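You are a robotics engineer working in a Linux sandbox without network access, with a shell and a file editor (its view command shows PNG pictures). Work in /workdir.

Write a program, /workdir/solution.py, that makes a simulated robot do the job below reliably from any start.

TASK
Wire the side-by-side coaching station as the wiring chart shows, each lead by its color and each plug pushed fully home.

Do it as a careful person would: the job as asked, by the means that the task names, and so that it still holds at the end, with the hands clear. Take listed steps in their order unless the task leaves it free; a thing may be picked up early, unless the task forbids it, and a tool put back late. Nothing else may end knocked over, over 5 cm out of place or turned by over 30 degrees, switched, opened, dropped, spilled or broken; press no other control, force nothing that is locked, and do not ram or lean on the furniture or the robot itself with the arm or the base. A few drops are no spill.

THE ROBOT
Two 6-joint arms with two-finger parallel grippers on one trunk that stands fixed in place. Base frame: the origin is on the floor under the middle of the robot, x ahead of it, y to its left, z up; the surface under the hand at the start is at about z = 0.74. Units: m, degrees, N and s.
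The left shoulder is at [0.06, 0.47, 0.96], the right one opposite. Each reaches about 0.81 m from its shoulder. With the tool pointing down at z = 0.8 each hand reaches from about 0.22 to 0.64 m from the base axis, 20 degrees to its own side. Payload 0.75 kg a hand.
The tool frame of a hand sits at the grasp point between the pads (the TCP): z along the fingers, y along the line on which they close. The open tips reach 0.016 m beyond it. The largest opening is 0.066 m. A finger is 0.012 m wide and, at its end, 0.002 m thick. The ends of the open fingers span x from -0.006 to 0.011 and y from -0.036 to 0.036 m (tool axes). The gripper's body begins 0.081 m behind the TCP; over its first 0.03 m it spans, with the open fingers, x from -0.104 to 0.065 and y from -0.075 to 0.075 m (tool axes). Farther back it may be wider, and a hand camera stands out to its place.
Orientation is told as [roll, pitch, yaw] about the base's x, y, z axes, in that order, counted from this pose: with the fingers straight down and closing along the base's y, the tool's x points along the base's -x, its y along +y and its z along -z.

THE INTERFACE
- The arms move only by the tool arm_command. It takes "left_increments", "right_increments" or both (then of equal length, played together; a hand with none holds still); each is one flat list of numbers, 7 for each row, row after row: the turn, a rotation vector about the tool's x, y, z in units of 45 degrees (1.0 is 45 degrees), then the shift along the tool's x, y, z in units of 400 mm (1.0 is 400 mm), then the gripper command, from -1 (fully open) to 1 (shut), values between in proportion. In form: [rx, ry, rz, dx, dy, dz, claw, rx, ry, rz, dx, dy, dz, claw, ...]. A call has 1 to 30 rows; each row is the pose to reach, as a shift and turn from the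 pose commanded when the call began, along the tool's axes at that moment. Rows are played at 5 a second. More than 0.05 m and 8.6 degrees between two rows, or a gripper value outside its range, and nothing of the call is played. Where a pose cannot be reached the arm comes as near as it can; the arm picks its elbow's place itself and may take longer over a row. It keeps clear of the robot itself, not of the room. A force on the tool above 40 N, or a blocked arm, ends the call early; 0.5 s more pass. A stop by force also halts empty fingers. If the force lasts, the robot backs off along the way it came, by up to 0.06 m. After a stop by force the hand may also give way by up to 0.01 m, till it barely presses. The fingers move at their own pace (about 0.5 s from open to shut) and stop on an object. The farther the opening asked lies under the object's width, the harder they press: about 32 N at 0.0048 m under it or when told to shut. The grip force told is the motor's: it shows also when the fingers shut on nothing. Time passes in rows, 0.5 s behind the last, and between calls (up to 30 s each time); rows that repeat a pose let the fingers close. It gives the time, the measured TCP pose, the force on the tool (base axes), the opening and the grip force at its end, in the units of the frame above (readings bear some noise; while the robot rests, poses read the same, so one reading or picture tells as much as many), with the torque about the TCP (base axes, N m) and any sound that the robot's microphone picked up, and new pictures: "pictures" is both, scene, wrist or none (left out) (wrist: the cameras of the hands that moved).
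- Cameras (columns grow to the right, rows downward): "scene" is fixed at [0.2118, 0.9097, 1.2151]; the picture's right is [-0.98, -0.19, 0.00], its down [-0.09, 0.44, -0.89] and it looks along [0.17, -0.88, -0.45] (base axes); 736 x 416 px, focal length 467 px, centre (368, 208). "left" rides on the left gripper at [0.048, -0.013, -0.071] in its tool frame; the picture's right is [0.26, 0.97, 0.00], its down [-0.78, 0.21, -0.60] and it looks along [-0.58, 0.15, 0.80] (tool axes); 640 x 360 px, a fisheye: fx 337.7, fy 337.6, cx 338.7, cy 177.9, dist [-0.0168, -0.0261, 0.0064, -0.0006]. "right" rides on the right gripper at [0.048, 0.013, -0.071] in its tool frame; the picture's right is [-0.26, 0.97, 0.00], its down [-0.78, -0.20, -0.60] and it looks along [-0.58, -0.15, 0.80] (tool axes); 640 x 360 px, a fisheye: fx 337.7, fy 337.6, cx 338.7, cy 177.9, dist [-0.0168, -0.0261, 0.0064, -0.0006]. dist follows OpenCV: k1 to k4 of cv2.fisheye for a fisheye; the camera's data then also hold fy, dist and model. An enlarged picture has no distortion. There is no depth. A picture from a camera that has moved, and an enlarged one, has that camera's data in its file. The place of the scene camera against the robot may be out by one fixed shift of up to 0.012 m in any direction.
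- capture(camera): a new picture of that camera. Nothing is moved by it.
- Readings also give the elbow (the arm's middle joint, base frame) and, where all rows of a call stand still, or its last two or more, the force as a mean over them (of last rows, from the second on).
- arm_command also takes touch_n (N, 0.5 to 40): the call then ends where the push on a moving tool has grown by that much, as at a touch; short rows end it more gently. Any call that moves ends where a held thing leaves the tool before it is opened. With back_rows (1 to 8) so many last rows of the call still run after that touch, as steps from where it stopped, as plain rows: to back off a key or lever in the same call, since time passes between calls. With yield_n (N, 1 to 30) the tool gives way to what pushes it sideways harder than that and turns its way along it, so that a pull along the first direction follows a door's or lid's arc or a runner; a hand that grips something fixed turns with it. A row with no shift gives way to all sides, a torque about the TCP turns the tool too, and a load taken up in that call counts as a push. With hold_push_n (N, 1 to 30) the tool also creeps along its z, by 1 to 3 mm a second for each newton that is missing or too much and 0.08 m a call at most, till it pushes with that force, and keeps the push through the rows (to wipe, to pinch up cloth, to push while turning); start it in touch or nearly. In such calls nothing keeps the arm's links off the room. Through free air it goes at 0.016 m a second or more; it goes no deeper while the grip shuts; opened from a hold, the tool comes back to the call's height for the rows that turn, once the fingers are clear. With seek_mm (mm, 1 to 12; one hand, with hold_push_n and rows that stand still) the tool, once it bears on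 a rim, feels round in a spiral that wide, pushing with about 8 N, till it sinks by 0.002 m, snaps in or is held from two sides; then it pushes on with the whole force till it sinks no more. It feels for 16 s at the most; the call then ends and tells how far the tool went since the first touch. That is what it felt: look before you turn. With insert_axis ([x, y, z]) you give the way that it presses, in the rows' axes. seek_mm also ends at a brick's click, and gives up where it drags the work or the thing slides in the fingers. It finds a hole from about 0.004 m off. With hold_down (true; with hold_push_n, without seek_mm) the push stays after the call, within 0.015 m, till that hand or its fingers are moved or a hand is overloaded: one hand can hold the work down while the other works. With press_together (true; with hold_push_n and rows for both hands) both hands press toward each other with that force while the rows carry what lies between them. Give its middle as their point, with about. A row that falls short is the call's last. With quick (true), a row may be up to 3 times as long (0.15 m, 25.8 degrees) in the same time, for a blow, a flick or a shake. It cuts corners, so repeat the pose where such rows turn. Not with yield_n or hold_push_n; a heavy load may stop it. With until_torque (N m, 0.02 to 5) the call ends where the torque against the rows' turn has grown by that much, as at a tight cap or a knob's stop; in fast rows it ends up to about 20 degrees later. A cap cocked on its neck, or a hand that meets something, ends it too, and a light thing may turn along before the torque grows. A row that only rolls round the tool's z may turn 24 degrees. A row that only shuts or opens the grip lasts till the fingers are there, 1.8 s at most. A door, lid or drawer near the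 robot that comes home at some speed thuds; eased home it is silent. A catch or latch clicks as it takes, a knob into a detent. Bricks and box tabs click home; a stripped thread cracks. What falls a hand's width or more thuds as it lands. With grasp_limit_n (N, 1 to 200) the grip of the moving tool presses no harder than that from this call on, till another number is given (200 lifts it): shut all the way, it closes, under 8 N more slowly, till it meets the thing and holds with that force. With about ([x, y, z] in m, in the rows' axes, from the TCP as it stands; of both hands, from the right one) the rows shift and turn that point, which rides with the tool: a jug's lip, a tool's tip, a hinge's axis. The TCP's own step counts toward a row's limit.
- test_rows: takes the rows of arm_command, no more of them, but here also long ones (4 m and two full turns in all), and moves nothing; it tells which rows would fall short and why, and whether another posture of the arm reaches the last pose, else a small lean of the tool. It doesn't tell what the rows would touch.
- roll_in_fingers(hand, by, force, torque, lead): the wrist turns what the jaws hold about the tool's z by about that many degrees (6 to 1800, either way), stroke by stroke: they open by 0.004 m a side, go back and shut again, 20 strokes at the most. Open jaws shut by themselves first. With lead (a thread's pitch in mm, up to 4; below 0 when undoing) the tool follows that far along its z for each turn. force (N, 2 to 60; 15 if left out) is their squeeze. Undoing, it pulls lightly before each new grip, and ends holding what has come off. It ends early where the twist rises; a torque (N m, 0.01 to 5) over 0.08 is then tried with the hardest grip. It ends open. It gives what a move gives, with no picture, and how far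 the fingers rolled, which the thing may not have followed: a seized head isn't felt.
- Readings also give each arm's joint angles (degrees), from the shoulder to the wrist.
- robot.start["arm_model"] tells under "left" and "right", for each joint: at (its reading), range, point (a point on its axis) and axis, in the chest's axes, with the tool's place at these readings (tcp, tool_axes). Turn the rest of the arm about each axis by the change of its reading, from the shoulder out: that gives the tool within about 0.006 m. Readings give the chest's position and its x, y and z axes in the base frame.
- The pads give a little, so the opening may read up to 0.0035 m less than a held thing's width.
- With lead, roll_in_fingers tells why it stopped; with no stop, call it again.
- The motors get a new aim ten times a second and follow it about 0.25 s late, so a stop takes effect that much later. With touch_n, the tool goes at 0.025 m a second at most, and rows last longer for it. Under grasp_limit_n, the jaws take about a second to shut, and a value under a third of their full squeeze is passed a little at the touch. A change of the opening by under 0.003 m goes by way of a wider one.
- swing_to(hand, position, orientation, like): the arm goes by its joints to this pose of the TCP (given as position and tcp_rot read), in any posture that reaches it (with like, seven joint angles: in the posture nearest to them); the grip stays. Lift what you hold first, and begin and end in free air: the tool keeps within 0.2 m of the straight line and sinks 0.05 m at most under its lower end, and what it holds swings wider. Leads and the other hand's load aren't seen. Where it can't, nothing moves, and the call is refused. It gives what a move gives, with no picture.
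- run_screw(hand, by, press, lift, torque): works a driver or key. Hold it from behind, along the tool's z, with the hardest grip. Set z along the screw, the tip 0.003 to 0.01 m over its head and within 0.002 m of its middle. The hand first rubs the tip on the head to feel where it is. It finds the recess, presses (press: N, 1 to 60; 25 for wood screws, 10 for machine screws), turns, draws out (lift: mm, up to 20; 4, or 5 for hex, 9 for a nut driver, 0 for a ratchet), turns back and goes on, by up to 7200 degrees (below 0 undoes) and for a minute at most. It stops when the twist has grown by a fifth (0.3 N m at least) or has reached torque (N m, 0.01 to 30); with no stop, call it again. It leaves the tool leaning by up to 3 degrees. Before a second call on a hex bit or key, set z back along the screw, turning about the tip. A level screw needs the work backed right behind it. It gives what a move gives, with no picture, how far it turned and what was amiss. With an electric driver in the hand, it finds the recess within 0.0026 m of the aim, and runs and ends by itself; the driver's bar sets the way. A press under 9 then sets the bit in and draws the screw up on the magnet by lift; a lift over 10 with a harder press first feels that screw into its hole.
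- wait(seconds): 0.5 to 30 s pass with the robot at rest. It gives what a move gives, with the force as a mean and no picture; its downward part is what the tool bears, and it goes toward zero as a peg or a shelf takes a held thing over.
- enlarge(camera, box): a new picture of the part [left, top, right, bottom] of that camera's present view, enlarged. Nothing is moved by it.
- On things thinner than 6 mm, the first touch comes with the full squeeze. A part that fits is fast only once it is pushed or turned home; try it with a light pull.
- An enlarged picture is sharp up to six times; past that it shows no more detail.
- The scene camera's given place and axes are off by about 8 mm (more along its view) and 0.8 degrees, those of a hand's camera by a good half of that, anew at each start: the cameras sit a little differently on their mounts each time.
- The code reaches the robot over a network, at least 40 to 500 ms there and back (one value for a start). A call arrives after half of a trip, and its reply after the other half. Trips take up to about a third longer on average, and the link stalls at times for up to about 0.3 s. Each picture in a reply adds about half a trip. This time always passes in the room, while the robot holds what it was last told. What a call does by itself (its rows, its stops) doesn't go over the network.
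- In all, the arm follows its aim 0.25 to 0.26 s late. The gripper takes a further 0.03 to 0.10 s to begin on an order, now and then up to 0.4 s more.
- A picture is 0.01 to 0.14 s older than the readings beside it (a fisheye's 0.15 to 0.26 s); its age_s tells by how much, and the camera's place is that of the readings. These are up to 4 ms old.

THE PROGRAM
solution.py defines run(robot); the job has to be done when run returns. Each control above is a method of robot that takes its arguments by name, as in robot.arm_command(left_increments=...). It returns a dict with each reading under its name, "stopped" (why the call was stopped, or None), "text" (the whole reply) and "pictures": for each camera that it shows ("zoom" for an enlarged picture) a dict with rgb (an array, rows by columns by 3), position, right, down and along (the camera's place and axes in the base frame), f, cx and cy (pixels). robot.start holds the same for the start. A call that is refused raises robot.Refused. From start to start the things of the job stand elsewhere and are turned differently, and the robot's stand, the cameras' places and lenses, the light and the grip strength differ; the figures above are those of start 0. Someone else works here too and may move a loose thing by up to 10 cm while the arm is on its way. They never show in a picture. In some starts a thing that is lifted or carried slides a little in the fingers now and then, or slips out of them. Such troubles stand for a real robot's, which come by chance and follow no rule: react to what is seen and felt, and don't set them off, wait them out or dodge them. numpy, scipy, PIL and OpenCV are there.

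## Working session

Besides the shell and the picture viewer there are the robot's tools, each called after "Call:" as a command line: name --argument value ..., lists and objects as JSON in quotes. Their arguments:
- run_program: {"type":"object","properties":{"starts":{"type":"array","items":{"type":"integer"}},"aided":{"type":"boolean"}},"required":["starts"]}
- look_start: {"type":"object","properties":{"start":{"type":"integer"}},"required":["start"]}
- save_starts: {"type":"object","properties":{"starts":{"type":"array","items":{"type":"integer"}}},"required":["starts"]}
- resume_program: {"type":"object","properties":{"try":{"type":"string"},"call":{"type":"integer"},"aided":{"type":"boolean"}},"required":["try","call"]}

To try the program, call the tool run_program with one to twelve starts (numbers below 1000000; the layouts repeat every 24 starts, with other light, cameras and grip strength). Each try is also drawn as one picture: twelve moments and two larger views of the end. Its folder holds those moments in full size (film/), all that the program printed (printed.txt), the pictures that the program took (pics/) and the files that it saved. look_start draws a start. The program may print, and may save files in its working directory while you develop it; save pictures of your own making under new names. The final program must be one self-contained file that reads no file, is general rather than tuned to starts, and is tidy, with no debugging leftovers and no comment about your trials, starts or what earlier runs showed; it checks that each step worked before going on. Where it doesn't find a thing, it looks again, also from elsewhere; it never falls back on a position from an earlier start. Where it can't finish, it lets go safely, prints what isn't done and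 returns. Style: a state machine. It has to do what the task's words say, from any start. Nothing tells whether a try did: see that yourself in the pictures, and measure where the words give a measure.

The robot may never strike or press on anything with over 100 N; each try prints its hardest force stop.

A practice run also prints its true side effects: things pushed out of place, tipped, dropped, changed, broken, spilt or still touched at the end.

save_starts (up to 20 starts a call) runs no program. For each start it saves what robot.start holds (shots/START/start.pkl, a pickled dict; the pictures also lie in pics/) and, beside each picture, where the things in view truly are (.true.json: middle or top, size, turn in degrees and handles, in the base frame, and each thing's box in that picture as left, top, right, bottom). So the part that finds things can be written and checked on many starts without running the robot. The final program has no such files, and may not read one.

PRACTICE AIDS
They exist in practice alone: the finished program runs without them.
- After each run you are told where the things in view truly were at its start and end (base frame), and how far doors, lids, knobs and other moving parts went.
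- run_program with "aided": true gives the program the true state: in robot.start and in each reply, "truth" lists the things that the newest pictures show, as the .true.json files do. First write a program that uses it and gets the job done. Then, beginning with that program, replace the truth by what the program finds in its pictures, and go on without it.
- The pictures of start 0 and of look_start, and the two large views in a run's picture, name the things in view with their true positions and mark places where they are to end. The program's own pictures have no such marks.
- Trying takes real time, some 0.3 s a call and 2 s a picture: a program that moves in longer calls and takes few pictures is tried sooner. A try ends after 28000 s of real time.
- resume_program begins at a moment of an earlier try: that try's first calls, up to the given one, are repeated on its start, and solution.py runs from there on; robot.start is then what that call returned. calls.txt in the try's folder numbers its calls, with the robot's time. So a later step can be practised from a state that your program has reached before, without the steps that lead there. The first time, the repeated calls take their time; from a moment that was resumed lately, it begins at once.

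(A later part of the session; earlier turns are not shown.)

```bash
cd /workdir && cat src/80_job.py
```

```text
# ---------------------------------------------------------------- the job

PATIENCE = 12  # setbacks with one lead before it is given up
MOST_STEPS = 900
MOST_INTERRUPTIONS = 20
# For the left arm: where along the devices it looks, its camera's heading and dip in degrees, and its distance.
CALIBRATION_VIEWS = ((250, 0, 55, 340), (150, -30, 50, 320), (50, -55, 42, 300), (320, 35, 62, 280),
                     (200, -10, 70, 300), (300, -20, 45, 340), (100, -40, 60, 360), (220, 20, 50, 380))


class Job:
    """The state machine: each state is a method that returns the next one."""

    def __init__(self, robot):
        self.robot, self.table = robot, Table()
        station = find_station(robot.start["pictures"]["scene"])
        self.arms = [Arm(robot, name, station) for name in ("left", "right")]
        self.arm = self.arms[1]  # the arm that is over the table; the other is parked
        self.wiring = {}  # socket: colour
        self.confirmed = set()  # sockets whose plug was seen home since a lead was last moved
        self.setbacks, self.presses = Counter(), Counter()
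        self.colour = self.socket = self.grasp = self.tow = None
        self.held = None  # what is in the fingers, with its pose in the tool's axes
        self.misses = 0

    def run(self):
        state, interruptions = self.calibrate, 0
        for _ in range(MOST_STEPS):
            note("==", state.__name__, self.colour, self.socket and self.socket.name, self.setbacks[self.colour])  #DEV
            if _state["t"] > DEV_LIMIT or state.__name__ == DEV_STOP: break  #DEV
            try:
                state = state()
            except (Interrupted, self.robot.Refused) as reason:
                self.setback(f"a move was interrupted ({reason})")
                state, interruptions = self.recover, interruptions + 1
            if state is None or interruptions > MOST_INTERRUPTIONS:
                break
        self.finish()

    def finish(self):
        """Lets go, takes the hand clear and tells what is not done."""
        for step in [self.put_down, self.let_go] * (self.held is not None) + [self.arm.park]:
            try:
                step()
            except (Interrupted, self.robot.Refused) as reason:
                print("A last move was interrupted:", reason)
        missing = [f"{colour} lead into {socket.name}" for socket, colour in self.wiring.items() if socket not in self.confirmed]
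        if missing or not self.wiring:
            print("Not done, or not seen done:", ", ".join(missing) or "all leads; the chart was not read")
        else:
            print("All plugs are home.")

    def use(self, arm):
        if arm is not self.arm:
            self.arm.park()
        self.arm = arm
        return arm

    def face(self, point, distance, heading, dip, arms=None):
        """Takes a hand to where its camera sees the point from about that direction (degrees)."""
        options = []
        for arm, swing, nod in product(arms or self.arms, (0, -25, 25, -50, 50, -80, 80, 180), (0, -12, 12)):
            pose = arm.viewing(point, (heading + swing) * DEG, (dip + nod) * DEG, distance)
            change = min(abs(swing), 220 - abs(swing)) / 50 + abs(nod) / 20 + 1.5 * (arm is not self.arm)
            options.append((arm.strain(pose) + change + 20 - self.table.clearance(pose, OPEN), arm, pose))
        _, arm, pose = min(options, key=lambda option: option[0])
        self.use(arm).opening = OPEN
        arm.fly(pose)
        return arm

    def setback(self, reason, weight=1.0):
        print(f"{self.colour} lead: {reason}" if self.colour else reason)
        note("!!", reason)  #DEV
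        self.setbacks[self.colour] += weight

    # States that look round

    def calibrate(self):
        """Calibrates each arm against the devices."""
        for arm in self.arms:
            mounted, learnt = False, 0
            for y, heading, dip, distance in CALIBRATION_VIEWS:
                focus = np.array([0, arm.side * y, SOCKET_HEIGHT])
                self.face(focus, distance, arm.side * heading, dip, [arm])
                mounted = mounted or arm.find_mount()
                learnt += arm.learn_from(arm.look(focus, 170), focus)
                if learnt == 4:
                    break
        return self.read_chart

    def read_chart(self):
        """Reads from the chart which colour goes into which socket."""
        for y, heading, dip in ((0, 25, 30), (120, -25, 30), (-120, 10, 35), (60, 40, 25), (-60, -40, 25)):
            guess = BEHIND_DEVICES.shifted(y * Y)
            arm = self.face(guess.p, 520, heading, dip)
            chart = find_chart(arm.look(guess.p, 360), guess, spread((3, 1, 5), (25, 80, 10)))
            if chart:
                view = arm.look(chart.p, 240)
                chart = find_chart(view, chart, spread(1, 5))
            if chart and (wiring := read_wiring(view, chart)):
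                self.wiring = wiring
                note("wiring", list(wiring.values()))  #DEV
                return self.survey
        return None

    def survey(self):
        """Looks over the table for all plugs."""
        for y in (-290, -110, 70, 250, 430):
            self.scan(y, 70, SHAPES)
        return self.choose

    def scan(self, y, heading, colours):
        point = np.array([-125, y, 0])
        view = self.face(point, 300, -np.copysign(heading, y), 72).look(point, 175)
        self.arm.learn_from(view, np.array([0, np.clip(y, -360, 360), SOCKET_HEIGHT]))
        return self.table.update(view, colours)

    def search(self):
        """Looks over the table for a plug of the lead, beginning in front of its sockets."""
        middle = np.mean([socket.y for socket, colour in self.wiring.items() if colour == self.colour]) + 60
        heading = (70, 20, 110)[int(self.setbacks[self.colour]) % 3]
        for y in middle + np.array([0, 190, -190, 380, -380]):
            if abs(y) < 600 and self.scan(y, heading, [self.colour]):
                return self.choose
        self.setback("no loose plug is in sight")
        return self.choose_cord

    # States that take a plug

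    def choose(self):
        """Picks the next plug, its socket and the grasp. A begun lead goes first, then the one nearest the devices."""
        table = self.table
        vacant = {socket: colour for socket, colour in self.wiring.items()
                  if socket not in table.seated and self.setbacks[colour] < PATIENCE}
        if not vacant:
            return self.inspect

        def turn_of(colour):
            nearest = max((plug.middle[0] for plug in table.plugs(colour)), default=-400)
            covered = sum(table.in_the_way(plug)[0] for plug in table.plugs(colour))
            return self.setbacks[colour] // 4, colour != self.colour, colour not in table.seated.values(), 400 * covered - nearest

        self.colour, self.tow = min(vacant.values(), key=turn_of), None
        table.whim = min(self.setbacks[self.colour] / 2, 2)
        plugs, sockets = table.plugs(self.colour), [socket for socket in vacant if vacant[socket] == self.colour]
        options = []
        for plug, socket in product(plugs, sockets):
            direct = table.direct_grasp(self.arms, plug, socket)
            grasp, hindrance = direct or table.any_grasp(self.arms, plug), table.in_the_way(plug)[0]
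            crossed = sum(plug.footprint.inv(other.middle)[1] for other in plugs) * sum(end.y - socket.y for end in sockets) < -1
            if grasp and hindrance < 0.3 + 0.04 * self.setbacks[self.colour]:
                trouble = 3 * (direct is None) + 4 * crossed + 8 * hindrance + shove(plug.pose, socket.centre) / 50
                options.append((grasp.cost + trouble - 2 * plug.score, grasp, socket))
        if not options:
            return self.choose_cord if plugs else self.search
        _, self.grasp, self.socket = min(options, key=lambda option: option[0])
        note("grasp", self.grasp.arm.name, self.grasp.plug.middle, self.grasp.plug.pose.heading / DEG, "lean", self.grasp.lean / DEG, "roll", self.grasp.roll / DEG, self.grasp.backward, _)  #DEV
        return self.approach

    def choose_cord(self):
        """For a plug that is out of sight or cannot be gripped, picks a piece of its cable to draw it out by."""
        table = self.table
        stuck = table.plugs(self.colour)
        seated = [Plug(colour, Pose(p=socket.centre)) for socket, colour in table.seated.items() if colour == self.colour]
        self.setback("drawing a plug out by its cable", 0.5)
        options = []
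        for plug in (stuck or seated)[:1]:
            point = plug.footprint(-100 * X)
            view = self.face(point, 300, -np.copysign(70, point[1]), 75).look(point, 190)
            table.forget(plug)
            table.update(view, [self.colour])
            path = follow_cord(view, plug)
            if stuck:
                end, unseen = plug.middle, 25
            else:
                path = path[np.cumprod(path[:, 0] > -265) > 0][::-1]
                end, unseen = path[0], CORD_LENGTH + 25 - 5 * len(path)
            for length, piece in list(cord_pieces(path, self.colour))[:40:2]:
                hindrance = table.in_the_way(piece)[0]
                if hindrance < 0.2 and len(options) < 5 and (grasp := table.any_grasp(self.arms, piece)):
                    options.append((grasp.cost + 12 * hindrance + length / 40, grasp, Tow(end, unseen + length)))
                    mark([view], "cord", piece.pose @ Pose(p=(-13, 0, 0)))  #DEV
        if not options:
            return self.choose
        _, self.grasp, self.tow = min(options, key=lambda option: option[0])
        note("cord", self.grasp.arm.name, self.grasp.plug.middle, self.grasp.plug.pose.heading / DEG, "lean", self.grasp.lean / DEG, "roll", self.grasp.roll / DEG, self.grasp.backward, self.tow)  #DEV
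        return self.approach

    def approach(self):
        """Hovers over the plug and makes sure that it still lies there and can be gripped."""
        table, grasp, arm = self.table, self.grasp, self.use(self.grasp.arm)
        arm.opening = 44
        arm.fly(grasp.hover)
        view = arm.look(grasp.plug.middle, 60)
        table.forget(grasp.plug)
        found = [plug for plug in table.update(view, [self.colour]) if not self.tow]
        for plug in found + [refit(view, grasp.plug, spread((0.1, 0.1, 4), (3, 4, 0.1)), -BODY_LENGTH / 2)]:
            if plug not in found: mark([view], "cord", plug.pose @ Pose(p=(-13, 0, 0))); note("refit score", plug.score)  #DEV
            if plug.score > 0.25 and np.all(abs(grasp.plug.footprint.step_to(plug.footprint)) < spread(15, 18)):
                grasp.plug = refit(view, plug, spread(0.5, 0.4), -BODY_LENGTH / 2)
                hindrance, grasp.along = table.in_the_way(grasp.plug)
                truth_note("hover", arm, grasp.plug.pose, self.colour); note("hindrance", hindrance, grasp.along)  #DEV
                if hindrance < 0.3 + 0.04 * self.setbacks[self.colour] and table.grasp_cost(grasp) < np.inf:
                    return self.take if arm.can_reach(grasp.pose(JAW_ROOM, 1)) else self.choose_cord
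        self.setback("it does not lie as it was seen", 0.25)
        return self.choose

    def take(self):
        """Lowers the fingertips to the table either side of the plug, grips it and lifts it."""
        grasp, arm, plug = self.grasp, self.arm, self.grasp.plug
        arm.opening = plug.across + JAW_ROOM
        for height in (24, 19, 15):
            arm.go(grasp.pose(JAW_ROOM, height), pace=0.4)
            if abs(arm.pose.step_to(grasp.pose(JAW_ROOM, height))[4]) < 2:
                break
        self.confirmed.clear()
        self.table.forget(plug)
        arm.go(grasp.pose(JAW_ROOM, 5), pace=0.2, free=False)
        arm.opening, goal = plug.across + 7, grasp.pose(5)
        for height in (0.5, -1.5, -3):
            arm.go(goal.shifted(height * Z), pace=0.2, free=False)
            if arm.pose.p[2] < goal.p[2] + 1.5 or arm.force[2] > 9:
                break
        aloft = max(arm.pose.p[2] - goal.p[2], 0)
        arm.grip(0)
        self.held = replace(plug, pose=goal.shifted(aloft * Z).inv @ grasp.axis)
        truth_note("gripped", arm, arm.pose @ self.held.pose, self.colour); note("aloft", aloft, arm.gap)  #DEV
        arm.go(arm.pose.shifted(15 * Z), grasp.hover, pace=0.3)
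        self.misses = 0
        return self.weigh_up

    def weigh_up(self):
        """Tells from the finger gap what is held and how."""
        arm, shape = self.arm, self.held.shape
        if arm.thickness < 0.6 * shape.height:
            self.setback("it is not in the fingers")
            return self.let_go
        if self.tow:
            return self.put_down
        if abs(arm.thickness - shape.width) > 1:
            self.setback("the plug is not held by its sides")
            return self.put_down
        return self.carry if self.can_plug_in() and not self.grasp.backward else self.put_down

    def can_plug_in(self):
        home = Pose(p=self.socket.centre) @ self.held.pose.inv
        return self.arm.posture(home.shifted(3 * X)) is not None and self.table.clearance(home, 24) > 0.5

    # States that plug it in

    def carry(self):
        """Takes the plug to just in front of its socket."""
        self.arm.fly(Pose(p=self.socket.centre - 31 * X) @ self.held.pose.inv, height=65, pace=0.7)
        return self.align

    def align(self):
        """Sees the plug and the socket together, and brings the tip up to the hole with all joints going forward."""
        arm, socket, held = self.arm, self.socket, self.held
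        if arm.thickness < 0.6 * held.shape.height:
            self.setback("the plug slipped out")
            return self.let_go
        view = arm.look(socket.centre - 20 * X, 60)
        hand = view.hidden
        view.hidden = hand | view.cover([part.at(arm.pose @ held.pose) for part in held.parts], 2.5)
        arm.learn_from(view, socket.centre)
        view.hidden, tool = hand, view.pose @ arm.mount.inv
        sigma = spread((0.1, 9, 2), (4, 0.4, 1.2)) if self.misses else spread((0.1, 4, 1.5), (2.5, 0.4, 0.8))
        seen = refit(view, replace(held, pose=tool @ held.pose), sigma, GRIP_AT)
        mark([view], self.colour, seen.pose); note("in hand", seen.score, held.pose.step_to(tool.inv @ seen.pose) / spread(1, 1)); truth_note("align", arm, seen.pose, self.colour)  #DEV
        if seen.score > 0.25:
            held.pose = tool.inv @ seen.pose
        if self.misses > 2 or not self.can_plug_in():
            self.setback("the plug does not go in as it is held")
            return self.put_down
        touch = arm.pose @ tool.inv @ Pose(p=socket.centre - held.shape.tip[0] * X) @ held.pose.inv
        for _ in range(3):
            for back in (11.5, 7, 2.5):
                arm.go(touch.shifted(-back * X), pace=0.3)
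            if np.linalg.norm((arm.pose @ held.pose).p[1:] - (touch @ held.pose).p[1:]) < 1.3:
                break
        truth_note("before", arm, Pose(p=socket.centre - held.shape.tip[0] * X) @ held.pose.inv @ touch.inv @ arm.pose @ held.pose, self.colour)  #DEV
        return self.insert

    def insert(self):
        """Pushes the plug in till it snaps home, or backs off if it does not enter."""
        arm = self.arm
        snapped = arm.push(16)
        truth_note("pushed", arm, arm.pose @ self.held.pose, self.colour)  #DEV
        off = (arm.pose @ self.held.pose).p - self.socket.centre
        entered = off[0] > -0.45 * self.held.shape.tip[0] and np.linalg.norm(off[1:]) < 4
        if entered and not snapped:
            snapped = arm.push(24)
            truth_note("pushed more", arm, arm.pose @ self.held.pose, self.colour)  #DEV
        if snapped or entered:
            self.table.seated[self.socket] = self.colour
            self.let_go()
            return self.choose if snapped else self.check
        mark([arm.look(self.socket.centre - 10 * X, 30)], self.colour, arm.pose @ self.held.pose)  #DEV
        arm.go(Pose(p=self.socket.centre - 31 * X) @ self.held.pose.inv, pace=0.2, rest=1)
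        self.misses += 1
        return self.align

    def put_down(self):
        """Lays down what is held where the plug can be taken better; one held by its flat faces is rolled to tip over."""
        arm, held = self.arm, self.held
        if self.tow:
            pose = self.table.towing_place(arm, held, self.tow)
        else:
            on_side = not held.shape.round and abs(arm.thickness - held.shape.height) < 1
            roll = on_side * 52 * DEG * (-1) ** int(self.setbacks[self.colour])
            pose = self.table.resting_place(self.arms, arm, held, self.socket, roll)
        self.table.loose = [plug for plug in self.table.loose if plug.colour != self.colour]
        if pose:
            arm.fly(pose.shifted(15 * Z), height=45, pace=0.6)
        arm.go(pose or self.grasp.pose(JAW_ROOM, 4), pace=0.2, free=False)
        self.setbacks[self.colour] += 0.25
        return self.let_go

    def let_go(self):
        """Opens the fingers a little and lifts the hand clear."""
        arm = self.arm
        arm.grip(np.clip(arm.gap + 10, 18, 32))
        self.held = None
        arm.shift(18 * Z - 4 * arm.pose.R[:, 2], 30 * Z - 30 * arm.pose.R[:, 2])
        return self.choose

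    def recover(self):
        """After an interrupted move: lifts the hand, and lays down what it still holds."""
        arm = self.arm
        arm.shift(20 * Z - 30 * arm.pose.R[:, 2])
        if not self.wiring:
            return self.calibrate
        if self.held:
            return self.put_down if arm.thickness > 0.6 * self.held.shape.height else self.let_go
        return self.choose

    # States that check the work

    def inspect(self):
        """Has each plug checked that has not been seen home since a lead was last moved."""
        due = [socket for socket, colour in self.table.seated.items() if socket not in self.confirmed and self.presses[socket] < 5]
        self.socket = max(due, key=lambda socket: self.arm.side * socket.y, default=None)
        return self.check if due else None

    def check(self):
        """Looks along the devices' front at how deep the plug sits in its socket, and at its neighbours."""
        socket, seated = self.socket, self.table.seated
        point = socket.centre - 10 * X - 40 * self.arm.side * Y
        view = self.face(point, 220, -np.copysign(80, socket.y), 68).look(point, 95)
        self.arm.learn_from(view, socket.centre)
        seen = {other: seated_plug(view, other, seated[other]) for other in seated if abs(other.y - point[1]) < 65}
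        self.confirmed.update(other for other, plug in seen.items() if plug.score > 0.33 and plug.pose.p[0] > -1.2)
        if socket in self.confirmed:
            return self.choose
        self.colour = seated[socket]
        if seen[socket].score > 0.25:
            self.setback("the plug is not fully home")
            self.grasp = Grasp(self.arm, seen[socket], 0, 0)
            return self.press
        del seated[socket]
        self.setback("the plug is not in its socket")
        return self.choose

    def press(self):
        """Grips a plug that stands out of its socket, by turns at its body and behind it, and pushes it home."""
        socket, plug = self.socket, self.grasp.plug
        self.presses[socket] += 1
        along = -BODY_LENGTH - 8 if self.presses[socket] % 2 else GRIP_AT - 2
        grips = [(arm, Pose(p=plug.pose.p) @ grip_pose(lean, 6, along), lean) for arm, lean in product(self.arms, LEANS)]
        arm, pose, _ = min(grips, key=lambda grip: grip[0].strain(grip[1].shifted(10 * X)) + abs(grip[2] - 26 * DEG))
        self.use(arm).opening = plug.across + JAW_ROOM
        arm.fly(pose.shifted((-12, 0, 35)))
        for offset in ((-8, 0, 18), (-4, 0, 1), (0, 0, 0)):
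            arm.go(pose.shifted(offset), pace=0.3)
        arm.grip(0)
        arm.push(20)
        self.let_go()
        return self.check


def run(robot):
    Job(robot).run()
    flush()  #DEV
```

```bash
cd /workdir && ls runs | tail -12 && ls runs/012* | head -40 && cat dev/show.py dev/util.py dev/ins.py dev/lg.sh dev/vw.sh dev/ed.py; nproc; free -g
```

```text
011_start17
011_start21
011_start22
011_start3
011_start4
012_start0
012_start15
012_start21
012_start22
012_start3
012_start4
013_start21
runs/012_start0:
calls.txt
film
film.png
log.txt
pics
printed.txt
solution.py
trace.pkl
view001.pkl
view002.pkl
view003.pkl
view004.pkl
view005.pkl
view006.pkl
view007.pkl
view008.pkl
view009.pkl
view010.pkl
view011.pkl
view012.pkl
view013.pkl
view014.pkl
view015.pkl
view016.pkl
view017.pkl
view018.pkl
view019.pkl
view020.pkl
view021.pkl
view022.pkl
view023.pkl
view024.pkl
view025.pkl
view026.pkl
view027.pkl
view028.pkl
view029.pkl
view030.pkl
view031.pkl
from util import *
cols,w=int(sys.argv[1]),int(sys.argv[2]);ims=[];L=[]
for a in sys.argv[3:]:
  if '_' in a: r=a;continue
  for n in range(int(a.split('-')[0]),int(a.split('-')[-1])+1):
    v=loadview(r,n);k=v.pixels_per_mm(v.pose((0,0,250)));im=draw(v,DEVICES,spacing=14/k,gamma=.75,col=(255,255,0))
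    for i,(c,R,p) in enumerate(v.marks): draw(v,[q.at(Pose(R,p)) for q in (SHAPES[c].parts(c) if c in SHAPES else [Part('black',lathe((-12,2),(12,2)))])],im,(255,0,255),7/v.pixels_per_mm(p))
    ims.append(im[::-1,::-1].copy());L.append(n)
mont(ims,'/workdir/v/a.png',cols,w,L)
import sys;sys.path.insert(0,'/workdir/dev')
from lib import *
import lib,pickle,glob,json,time
from mont import mont
np.set_printoptions(precision=2,suppress=True,linewidth=200)
def loadpic(f):
    j=json.load(open(f[:-4]+'.json'));j['rgb']=cv2.imread(f)[:,:,::-1].copy();return j
def campose(j): return Pose(Rotation.from_matrix(np.array([j['right'],j['down'],j['along']]).T).as_matrix(),np.array(j['position'])*1000)
MOUNT={'left':Pose(Rotation.from_matrix(np.array([[.256,.967,0],[-.775,.206,-.597],[-.577,.153,.802]]).T).as_matrix(),(48,-13,-71)),
 'right':Pose(Rotation.from_matrix(np.array([[-.256,.967,0],[-.775,-.206,-.597],[-.577,-.153,.802]]).T).as_matrix(),(48,13,-71))}
def draw(v,parts,im=None,col=(255,0,255),spacing=1,gamma=1):
    if im is None: im=(255*(v.rgb[:,:,::-1]/255)**gamma).astype('u1').copy()
    for c,p,n in v.outline(parts,spacing):
        for u in v.project(p): cv2.circle(im,tuple(np.int32((u-.5)*16)),10,col,-1,cv2.LINE_AA,4)
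    return im
ST={0:(-.72,474.81,-14.83),17:(-1.01,579.58,30.16),21:(.03,430.31,36.85),8:(.09,483.96,-112.55),9:(-.2,529.04,38.52),6:(.37,582.14,41.86)}
def station(s): return Pose(turn(ST[s][0]*DEG*Z),(*ST[s][1:],740.2))
def true_plugs(s):
    o={}
    for c in ('scene','left','right'):
        for t in json.load(open(f'/workdir/shots/{s%24}/pics/000_{c}.true.json'))['things']:
            if 'plug' in t['name']: o[tuple(t['centre'])]=t
    return list(o.values())
def rundir(r): return sorted(glob.glob(f'/workdir/runs/*{r}'))[-1]
def loadview(r,n):
    d=pickle.load(open(f'{rundir(r)}/view{n:03d}.pkl','rb'));d['rgb']=cv2.imdecode(d['png'],1);v=View(d,Pose(*d['pose']));v.hidden=cv2.imdecode(d['hidden'],0)
    v.tool=Pose(*d['tool']);v.gap=d['gap'];v.name=d['name'];v.q=d['q'];v.marks=d['marks'];v.number=n;return v
def loadtrace(r):
    o=[]
    with open(rundir(r)+'/trace.pkl','rb') as f:
        while f.peek(1): o.append(pickle.load(f))
    return o
def crop(v,p,size,n=380):
    u=v.project(p);k=n/(size*v.pixels_per_mm(p));A=np.array([[k,0,n/2-k*u[0]+k/2-.5],[0,k,n/2-k*u[1]+k/2-.5]])
    return View(dict(rgb=cv2.warpAffine(v.rgb,A,(n,n),flags=cv2.INTER_CUBIC),f=v.f*k,cx=n/2+k*(v.centre[0]-u[0]),cy=n/2+k*(v.centre[1]-u[1])),v.pose)
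import sys,re,glob
def short(b): return re.sub(r'(\d\.\d)\d+',r'\1',b).replace('[ ','[').replace(' ]',']')
for r in sys.argv[1:]:
  for d in sorted(glob.glob(f'/workdir/runs/{r}')):
    print('\n#####',d.split('/')[-1],end='')
    for l in open(d+'/log.txt'):
        t=l[:6].strip();b=' '.join(l[7:].split());o=''
        if b.startswith(('grasp','cord left','cord right')):
            g=re.sub(r'\.\d*','',b.split('False')[0].split('True')[0]).replace('grasp ','').replace('left','L').replace('right','R').replace('lean ','l').replace('roll ','r').replace('[ ','[').replace(' ]',']')+' B'*('True' in b)
        if b.startswith('== approach'): o=f'\n{float(t):4.0f} {b.split()[2][:4]} {b.split()[-2][:4]} {g}'
        if b.startswith('in hand'): v=[float(x) for x in re.findall(r'-?\d+\.\d*',b)];o=f'|h{v[0]:.2f} p{v[2]:.0f} x{v[4]:.1f}'
        if b.startswith(('== insert','== press')): t0=float(t)
        if b.startswith(('== press','== put_down','== search','== recover')): o=' <'+b.split()[1]+'>'
        if 'hold_push_n' in b:
            m=re.search(r'touch: (\[.*?\])',b);o=f" {float(t)-t0:.0f}s{'/%.1f'%(1000*eval(m.group(1))[0]) if m else ''}{' SNAP' if 'snap' in b.partition('heard')[2] else ''}{' '+b.split('hand): ')[-1][:14] if 'stopped' in b else ''}";t0=float(t)
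        if b.startswith('!!'): o=f' !!({t}) '+b[3:90]
        if b.startswith('WATCH'): o=b
        print(o,end='')
    print('\n end',t)
#!/bin/bash
# lg.sh RUN t0 t1 [grep -v pattern]
awk -v a=$2 -v b=$3 '$1>=a && $1<=b' /workdir/runs/$1/log.txt | grep -v -E "${4:-zzzz}" | sed -E "s/ +/ /g; s/'insert_axis': \[[^]]*\],?//; s/ drift .*//; s/the commanded pose is now the measured one//; s/the (left|right) tool went since the first touch/went/" | awk '{ if ($2=="go") {$1="";$2=""; printf "%s", $0} else printf "\n%s", $0}' | cut -c1-240
#!/bin/bash
# vw.sh RUN t0 t1 : view numbers with states
awk -v a=$2 -v b=$3 '$2=="=="{s=$3} $1>=a && $1<=b && $3=="view"{printf "%s:%s@%d ", $4, s, $1}' /workdir/runs/$1/log.txt; echo
import re
def sub(f,a,b,n=1):
    f='/workdir/src/'+f;s=open(f).read(); assert a in s,(f,a); open(f,'w').write(s.replace(a,b,n))
def func(f,name,new):
    """replace a whole def (top level or method) by new text"""
    f='/workdir/src/'+f;L=open(f).read().split('\n')
    i=[k for k,l in enumerate(L) if re.match(r' *def %s\('%name,l)];assert len(i)==1,(name,i);i=i[0];ind=len(L[i])-len(L[i].lstrip());j=i+1
    while j<len(L) and (not L[j].strip() or len(L[j])-len(L[j].lstrip())>ind): j+=1
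    while not L[j-1].strip(): j-=1
    open(f,'w').write('\n'.join(L[:i]+(new.strip('\n').split('\n') if new else [])+L[j+(not new):]))
2
               total        used        free      shared  buff/cache   available
Mem:               3           0           1           0           1           3
Swap:              0           0           0
```

View /workdir/start0/pics/000_scene.png

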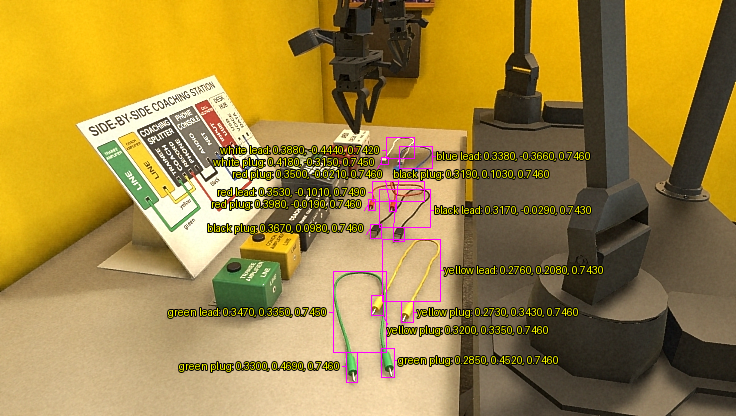

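```bash
cd /workdir/dev && bash vw.sh 012_start0 0 1100 && python show.py 5 380 012_start0 13-17 012_start4 13-17 012_start21 13-17
```

```text
1:calibrate@5 2:calibrate@5 3:calibrate@9 4:calibrate@12 5:calibrate@17 6:calibrate@23 7:calibrate@23 8:calibrate@27 9:calibrate@30 10:calibrate@35 11:read_chart@39 12:read_chart@39 13:survey@47 14:survey@52 15:survey@57 16:survey@68 17:survey@71 18:approach@82 19:align@95 20:approach@115 21:search@119 22:approach@124 23:choose_cord@130 24:approach@137 25:search@156 26:approach@160 27:align@172 28:approach@195 29:align@210 30:approach@235 31:align@252 32:approach@277 33:align@291 34:approach@318 35:align@333 36:approach@357 37:align@373 38:insert@393 39:align@396 40:check@452 41:approach@457 42:align@471 43:choose_cord@495 44:search@498 45:search@501 46:search@508 47:approach@513 48:approach@554 49:align@567 50:approach@588 51:approach@591 52:align@605 53:search@628 54:approach@633 55:align@646 56:approach@671 57:approach@675 58:search@691 59:approach@695 60:align@707 61:search@732 62:approach@741 63:align@755 64:check@772 65:check@775 66:check@778 67:check@787 68:check@824 69:check@828 70:check@831 71:check@834 72:approach@838 73:search@860 74:approach@863 75:align@878 76:check@896 77:check@899 78:check@902 79:check@911 80:search@914 81:approach@922 82:align@934 83:check@953 84:check@957 85:check@960 86:check@969 
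```

View /workdir/v/a.png

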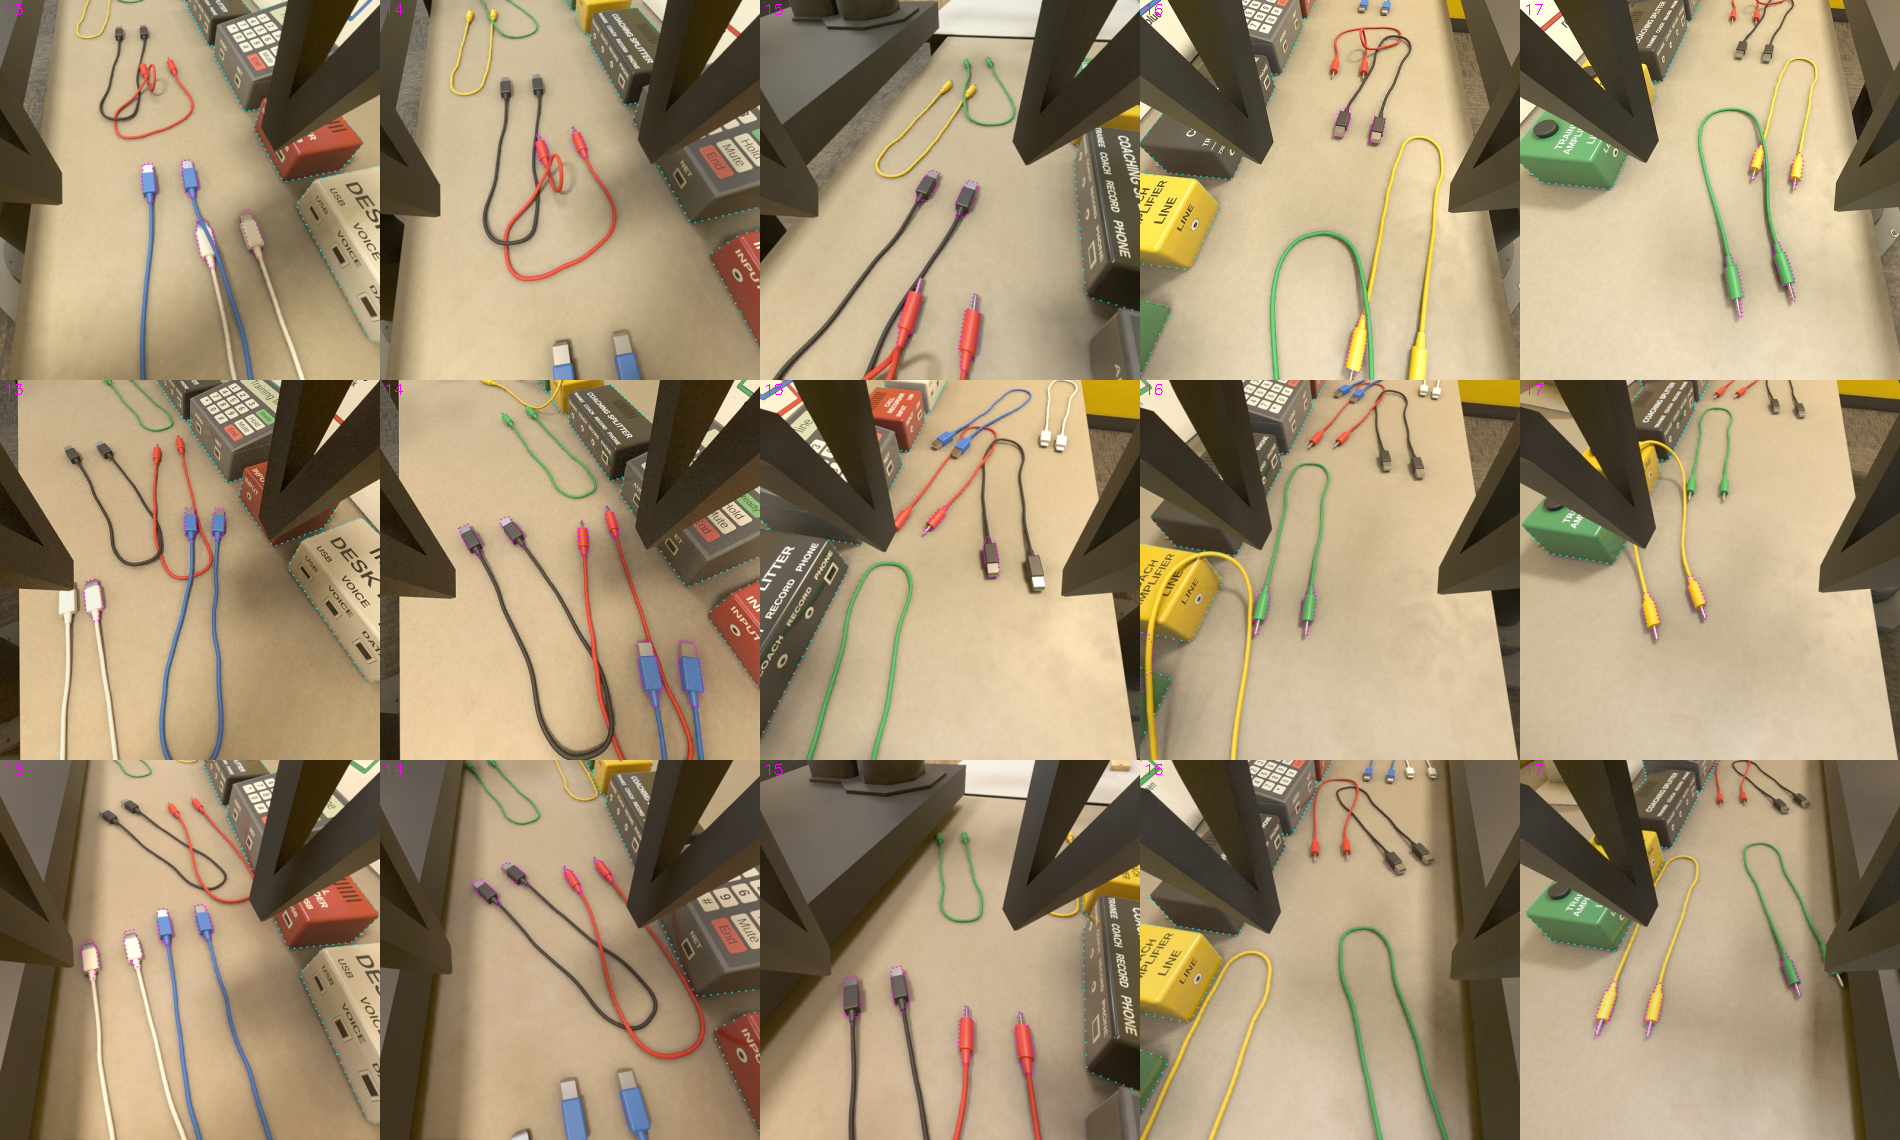

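```bash
cd /workdir/dev && cat /tmp/b.py; cat t6.py; cat t8.py; cat stop.py
```

```text
from util import *
st=pickle.load(open('dev/stations.pkl','rb'))
class R: pass
for s in (4,6,17,22,3):
    S=Pose(p=np.r_[st[s].p[:2],740]);r=R();r.start=pickle.load(open(f'shots/{s}/start.pkl','rb'));arms=[Arm(r,n,S) for n in ('left','right')]
    print(s,S.p)
    for k in (4,5,6,7,8):
        print('   ',SOCKETS[k].name.ljust(16),*[a.name[0]+str(np.array([a.strain(Pose(p=SOCKETS[k].centre)@grip_pose(l*DEG,6.5)) for l in (16,22,30,38,44,50,56,62)]).round(1)) for a in arms])
print(sorted((int(v.p[0]),int(v.p[1])) for v in (st.values() if isinstance(st,dict) else st)))
a=arms[1];S=Pose(p=(581,90,740));a.calibration.first_base=S.inv
for l in (30,38,44,50,56,62):
    P=Pose(p=SOCKETS[7].centre)@grip_pose(l*DEG,6.5);q=a.posture(P);print(l,None if q is None else (q/DEG).round(), P(np.vstack(HAND))[:,2].min())
from util import *
st=pickle.load(open('dev/stations.pkl','rb'))
W={'green':(0,2),'yellow':(1,3),'red':(4,8),'black':(5,6),'blue':(7,11),'white':(9,10)}
class R: pass
for s in range(24):
    S=station(s) if s in ST else Pose(p=np.r_[st[s].p[:2],740]);r=R();r.start=pickle.load(open(f'shots/{s}/start.pkl','rb'));arms=[Arm(r,n,S) for n in ('left','right')];T=Table();o=[];t0=time.time()
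    for t in sorted(true_plugs(s),key=lambda t:t['name']):
        c=t['name'].split()[0];P=S.inv@Pose(turn((t['yaw']+90)*DEG*Z),np.array(t['centre'])*1000)@Pose(p=(11,0,0));p=Plug(c,P,1);w=c[0] if c!='black' else 'k'
        for k in W[c]:
            g=T.direct_grasp(arms,p,SOCKETS[k])
            if not g:
                g=T.any_grasp(arms,p);w+=' !'+(f'{g.arm.name[0]}{g.lean/DEG:.0f}/{g.roll/DEG:.0f}{"b"*g.backward}' if g else 'NONE')
            elif g.cost>1.5: w+=f' {g.arm.name[0]}{g.lean/DEG:.0f}/{g.roll/DEG:.0f}:{g.cost:.1f}'
            else: w+=' .'
        if w[1:]!=' . .': o.append(w)
    print(s,int(S.p[0]),' | '.join(o),round(time.time()-t0))
from util import *
ims=[]
for a in sys.argv[1:]:
    r,n,c,x,y=a.split(',');n=int(n);P=np.array([float(x),float(y),6])
    v=loadview(r,n);v.built=v.cover(DEVICES,2.0)
    for s in thick_spots(v,c):
        p=plug_at(v,c,s);print(r,n,s,p.middle,round(p.pose.heading/DEG),round(p.score,2))
    u=np.int32(v.project(P));k=int(60*v.pixels_per_mm(P));S=np.s_[max(u[1]-k,0):u[1]+k,max(u[0]-k,0):u[0]+k]
    print(np.log(sample(v.even,v.project(P+grid((0,),(-5,0,5),(0,))))+.05).tolist())
    ims+=[v.rgb[S][::-1,::-1,::-1].copy(),cv2.cvtColor(np.uint8(255*v.likeness(c))[S][::-1,::-1].copy(),cv2.COLOR_GRAY2BGR)]
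mont([cv2.resize(i,(360,360)) for i in ims],'/workdir/v/a.png',4,360,list(range(len(ims))))
DEV_STOP="approach"
DEV_REAL=600
```

```bash
cd /workdir/dev && python ins.py 012_start4
```

```text
##### 012_start4
  68 yell LINE L [-103 418 6] 124 l22 r0 |h0.57 p-2 x1.2 9s/6.8 SNAP it sank and be
 108 yell COAC L [-63 446 6] 123 l16 r-15 |h0.65 p-0 x1.2 4s/6.8 SNAP it sank and be
 138 red RECO L [-78 -36 6] 70 l22 r-30 |h0.65 p-0 x1.9 8s/9.2 the held thing 18s/0.5 !!(194.4) the plug is not fully home <press> 22s !!(225.7) the plug is not fully home <press> 19s/7.6 SNAP it sank and be
 252 red INPU R [-35 -26 6] 76 l38 r-15  !!(260.6) it does not lie as it was seen !!(260.6) drawing a plug out by its cable !!(266.5) a move was interrupted (out of reach) <recover> !!(267.8) drawing a plug out by its cable !!(267.8) a move was interrupted (out of reach) <recover>
 271 gree LINE L [-100 253 6] 99 l16 r0 |h0.62 p0 x0.5 18s/4.4 15s/2.3 SNAP it sank and be
 337 gree TRAI L [-53 261 6] 98 l-20 r-30  B !!(342.1) it does not lie as it was seen
 342 gree TRAI L [-26 302 6] 18 l22 r-30 |h0.70 p-2 x0.9 7s/9.8 SNAP it sank and be
 375 blue VOIC R [-48 -201 6] 60 l22 r0  !!(383.6) it does not lie as it was seen
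 384 blue VOIC R [-21 -182 6] 51 l22 r-30  !!(399.7) a move was interrupted (stopped in row 7 (right hand): the held thing left the tool; th <recover> <search>
 406 blue NET R [-123 -75 6] 73 l22 r0  <put_down> <search>
 448 blue NET R [-91 -129 6] 57 l22 r0  <put_down> <search>
 489 blue NET R [-115 -99 6] 61 l22 r0  <put_down> <search>
 532 blue NET R [-92 -130 6] 59 l22 r0  <put_down> <search>
 575 blue NET R [-117 -100 6] 60 l22 r0  <put_down> <search>
 617 blue NET R [-92 -130 6] 60 l22 r0  <put_down> <search>
 657 blue NET R [-117 -102 6] 61 l22 r0  <put_down> <search>
 697 blue NET R [-90 -128 6] 58 l22 r0  <put_down> <search>
 740 blue VOIC R [-16 -165 6] 26 l30 r-30 |h0.48 p-4 x-1.1 14s/21.5 it sank and be|h0.17 p-2 x1.4 19s/0.4 17s/0.1 !!(826.7) the plug is not in its socket
 827 blac PHON L [-203 10 6] 103 l22 r0 |h0.54 p0 x2.0 4s/8.0 SNAP it sank and be
 862 blac AUDI L [-154 27 6] 90 l22 r0 |h0.56 p-2 x1.1 4s/8.1 SNAP it sank and be
 891 whit USB R [-213 -237 5] 86 l22 r0  !!(899.4) it does not lie as it was seen <search> !!(902.7) drawing a plug out by its cable
 906 whit USB cord R [-199 -287 2] 76 l22 r0  <put_down> <search>
 932 whit USB R [-205 -243 5] 73 l22 r0  !!(945.2) the plug is not held by its sides <put_down> !!(946.4) a move was interrupted (stopped in row 1 (right hand): the held thing left the tool; th <recover> <search>
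 953 whit USB R [-208 -251 5] 71 l22 r0 |h0.46 p1 x-1.1 7s/6.8 SNAP it sank and be <search>
 988 whit USB R [-57 -306 5] 31 l22 r-15 
 end 1011.2
```

```bash
cd /workdir && cp /tmp/b.py dev/b.py && python dev/b.py; cd dev; bash lg.sh 012_start4 405 450 | head -60
```

```text
4 [567.73  77.34 740.  ]
    splitter RECORD  l[0.  0.  0.  0.3 0.7 inf inf inf] r[inf inf inf inf inf inf inf inf]
    splitter PHONE   l[0.  0.  0.  0.1 0.4 0.8 inf inf] r[inf inf inf inf inf inf inf inf]
    console AUDIO    l[inf 0.6 0.1 0.  0.2 0.4 0.6 1. ] r[inf inf inf inf inf inf inf inf]
    console NET      l[inf inf inf inf inf inf inf inf] r[inf inf inf 0.4 0.3 0.3 0.5 0.7]
    recorder INPUT   l[inf inf inf inf inf inf inf inf] r[0.1 0.  0.  0.1 0.3 0.6 inf inf]
6 [581.62  71.5  740.  ]
    splitter RECORD  l[0.  0.  0.  0.2 0.6 inf inf inf] r[inf inf inf inf inf inf inf inf]
    splitter PHONE   l[0.  0.  0.  0.1 0.3 0.7 inf inf] r[inf inf inf inf inf inf inf inf]
    console AUDIO    l[inf inf 0.5 0.1 0.1 0.3 0.6 0.9] r[inf inf inf inf inf inf inf inf]
    console NET      l[inf inf inf inf inf inf inf inf] r[inf inf inf 0.5 0.3 0.3 0.5 0.7]
    recorder INPUT   l[inf inf inf inf inf inf inf inf] r[0.2 0.  0.  0.1 0.3 0.6 inf inf]
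17 [588.45  20.99 740.  ]
    splitter RECORD  l[0.2 0.  0.  0.1 0.3 0.6 inf inf] r[inf inf inf inf inf inf inf inf]
    splitter PHONE   l[inf 0.3 0.  0.  0.2 0.4 0.8 inf] r[inf inf inf inf inf inf inf inf]
    console AUDIO    l[inf inf inf inf inf inf inf inf] r[inf inf inf inf inf inf inf inf]
    console NET      l[inf inf inf inf inf inf inf inf] r[inf 0.7 0.1 0.  0.2 0.4 0.7 inf]
    recorder INPUT   l[inf inf inf inf inf inf inf inf] r[0.  0.  0.  0.1 0.5 0.9 inf inf]
22 [530.03 -31.17 740.  ]
    splitter RECORD  l[0.  0.  0.  0.1 0.3 0.5 0.8 inf] r[inf inf inf inf inf inf inf inf]
    splitter PHONE   l[0.7 0.2 0.  0.1 0.2 0.4 0.6 0.9] r[inf inf inf inf inf inf inf inf]
    console AUDIO    l[inf inf inf inf inf inf inf inf] r[0.2 0.  0.  0.1 0.2 0.5 0.7 inf]
    console NET      l[inf inf inf inf inf inf inf inf] r[0.  0.  0.  0.2 0.5 0.8 inf inf]
    recorder INPUT   l[inf inf inf inf inf inf inf inf] r[0.  0.  0.2 0.7 inf inf inf inf]
3 [530.37  71.68 740.  ]
    splitter RECORD  l[0.  0.  0.  0.4 0.8 inf inf inf] r[inf inf inf inf inf inf inf inf]
    splitter PHONE   l[0.  0.  0.  0.2 0.5 0.9 inf inf] r[inf inf inf inf inf inf inf inf]
    console AUDIO    l[0.4 0.1 0.  0.1 0.2 0.4 0.7 1. ] r[inf inf inf inf inf inf inf inf]
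    console NET      l[inf inf inf inf 0.5 0.4 0.5 0.7] r[inf 0.5 0.1 0.1 0.2 0.3 0.6 0.8]
    recorder INPUT   l[inf inf inf inf inf inf inf inf] r[0.  0.  0.  0.2 0.4 0.8 inf inf]
[(411, 29), (469, -53), (469, -7), (470, -112), (475, -112), (478, -57), (488, 76), (521, 52), (522, -21), (523, -22), (523, -6), (526, 0), (530, -31), (530, 71), (532, -16), (532, 100), (536, 5), (543, -131), (567, 77), (572, 33), (577, -19), (581, 71), (585, 42), (588, 20)]
30 None 61.7320323027551
38 None 48.724663981986744
44 None 38.60966935524076
50 None 28.309408852462923
56 None 17.936734283189807
62 None 7.605290840624054

 406.5 #170 r [-168.8 -168.5 209.5] F [-4.2 -5.6 -2. ] gap 65.5   [-0.29 -1.24 0.31 0.63 -0.06 0.29] [ 0.23 0.96 -9.55]
 406.5 #171 view 35 r f 449.2
 406.5 located 332 364 10 10
 406.5 learn right [0.16 0.15 0.13 0.62 0.7 0.61] [-0.04 0.12 -0.03 -0.28 -0.43 -0.42]
 406.5 plug blue [ -18.44 -167.71 6.5 ] 41.83 0.64 False
 406.5 plug blue [-123.79 -75.5 6.5 ] 73.89 0.61 False
 406.5 == choose blue hub VOICE 1.25
 406.5 grasp right [-123.79 -75.5 6.5 ] 73.89 lean 22.0 roll 0.0 False 3.56
 406.5 == approach blue console NET 1.25
 411.8 #172 r [-127.6 -88.2 64.3] F [ 0. -0.8 1.4] gap 43.7   [-0.05 -0.7 0.62 -0.06 -0.09 -0.09] [ 0.25 1.31 -3.74]
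 411.8 #173 view 36 r f 588.3
 411.8 plug blue [-124.2 -76.12 6.5 ] 75.6 0.66 False
 411.8 pose hover [-120.89 -63.54 6.31] [-0.11 -0.17 75.11]
 411.8 hindrance 0.1 -14.5
 411.8 == take blue console NET 1.25
 414.0 #174 r [-125.7 -79. 40.7] F [-4.5 -4.7 0.7] gap 27.7   [-0.09 0.07 -0.38 0.19 0.3 -0.38] [-0.87 -0.5 -1.3 ]
 415.1 #175 r [-124.3 -78.4 23.4] F [-4.1 -5.2 1.7] gap 27.7   [ 0.01 -0.03 0.13 0.1 -0.05 0.05] [0.57 0.1 0.34]
 416.3 #176 r [-124.2 -77.7 19.5] F [0.9 1.7 2. ] gap 21.6   [ 0.01 -0.13 0.46 0.04 -0.33 0.05] [0.68 0.8 0.96]
 417.6 #177 r [-124.5 -77.9 18.2] F [ 0.8 -0.2 3. ] gap 14.0 
 417.6 pose gripped [-120.5 -62.92 5.05] [ 0.13 -0.06 75.07]
 417.6 aloft 1.46 14.0
 419.7 #178 r [-127.2 -88.6 66.7] F [ 4.9 6.1 -2.7] gap 14.0   [-0.04 -0.34 0.41 0.17 -0.1 -0.28] [ 0.53 0.73 -1.32]
 419.7 == weigh_up blue console NET 1.25
 419.7 == put_down blue console NET 1.25
 440.3 #179 r [ -94.9 -134.2 32.8] F [-0.8 -0.7 1.1] gap 14.0   [-0.08 -0.13 -0.19 0.01 -0.18 -0.1 ] [-2.19 -0.85 -2.68]
 441.5 #180 r [ -93. -132. 21.6] F [-3.7 -4.4 2.2] gap 14.0   [-0.04 -0.05 0.33 -0.29 -0.33 0.29] [-0.23 1.34 1.04]
 441.5 == let_go blue console NET 1.5
 442.8 #181 r [ -92. -132.1 21.7] F [-3.4 -3.9 2. ] gap 24.1 
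 444.5 #182 r [-100.5 -142.2 59.2] F [ 4.7 4. -2.2] gap 24.1 
 444.5 == choose blue console NET 1.5
 444.5 == search blue console NET 1.5
 447.5 #183 r [-168.8 -170.5 221.3] F [-0.1 -0.6 -1.9] gap 66.1   [ 0.07 0.62 -0.66 0.07 0.54 0.14] [ 0.24 -1.11 2.22]
 447.5 #184 view 37 r f 457.5
 447.5 located 346 372 10 10
 447.5 learn right [0.14 0.14 0.13 0.58 0.6 0.57] [-0.01 0.06 0. -0.09 -0.06 -0.2 ]
 447.5 plug blue [ -18.58 -168.01 6.5 ] 41.59 0.63 False
 447.5 plug blue [ -91.7 -129.96 6.5 ] 57.73 0.61 False
 447.5 == choose blue console NET 1.5
 447.5 grasp right [ -91.7 -129.96 6.5 ] 57.73 lean 22.0 roll 0.0 False 2.49
 447.5 == approach blue console NET 1.5
```

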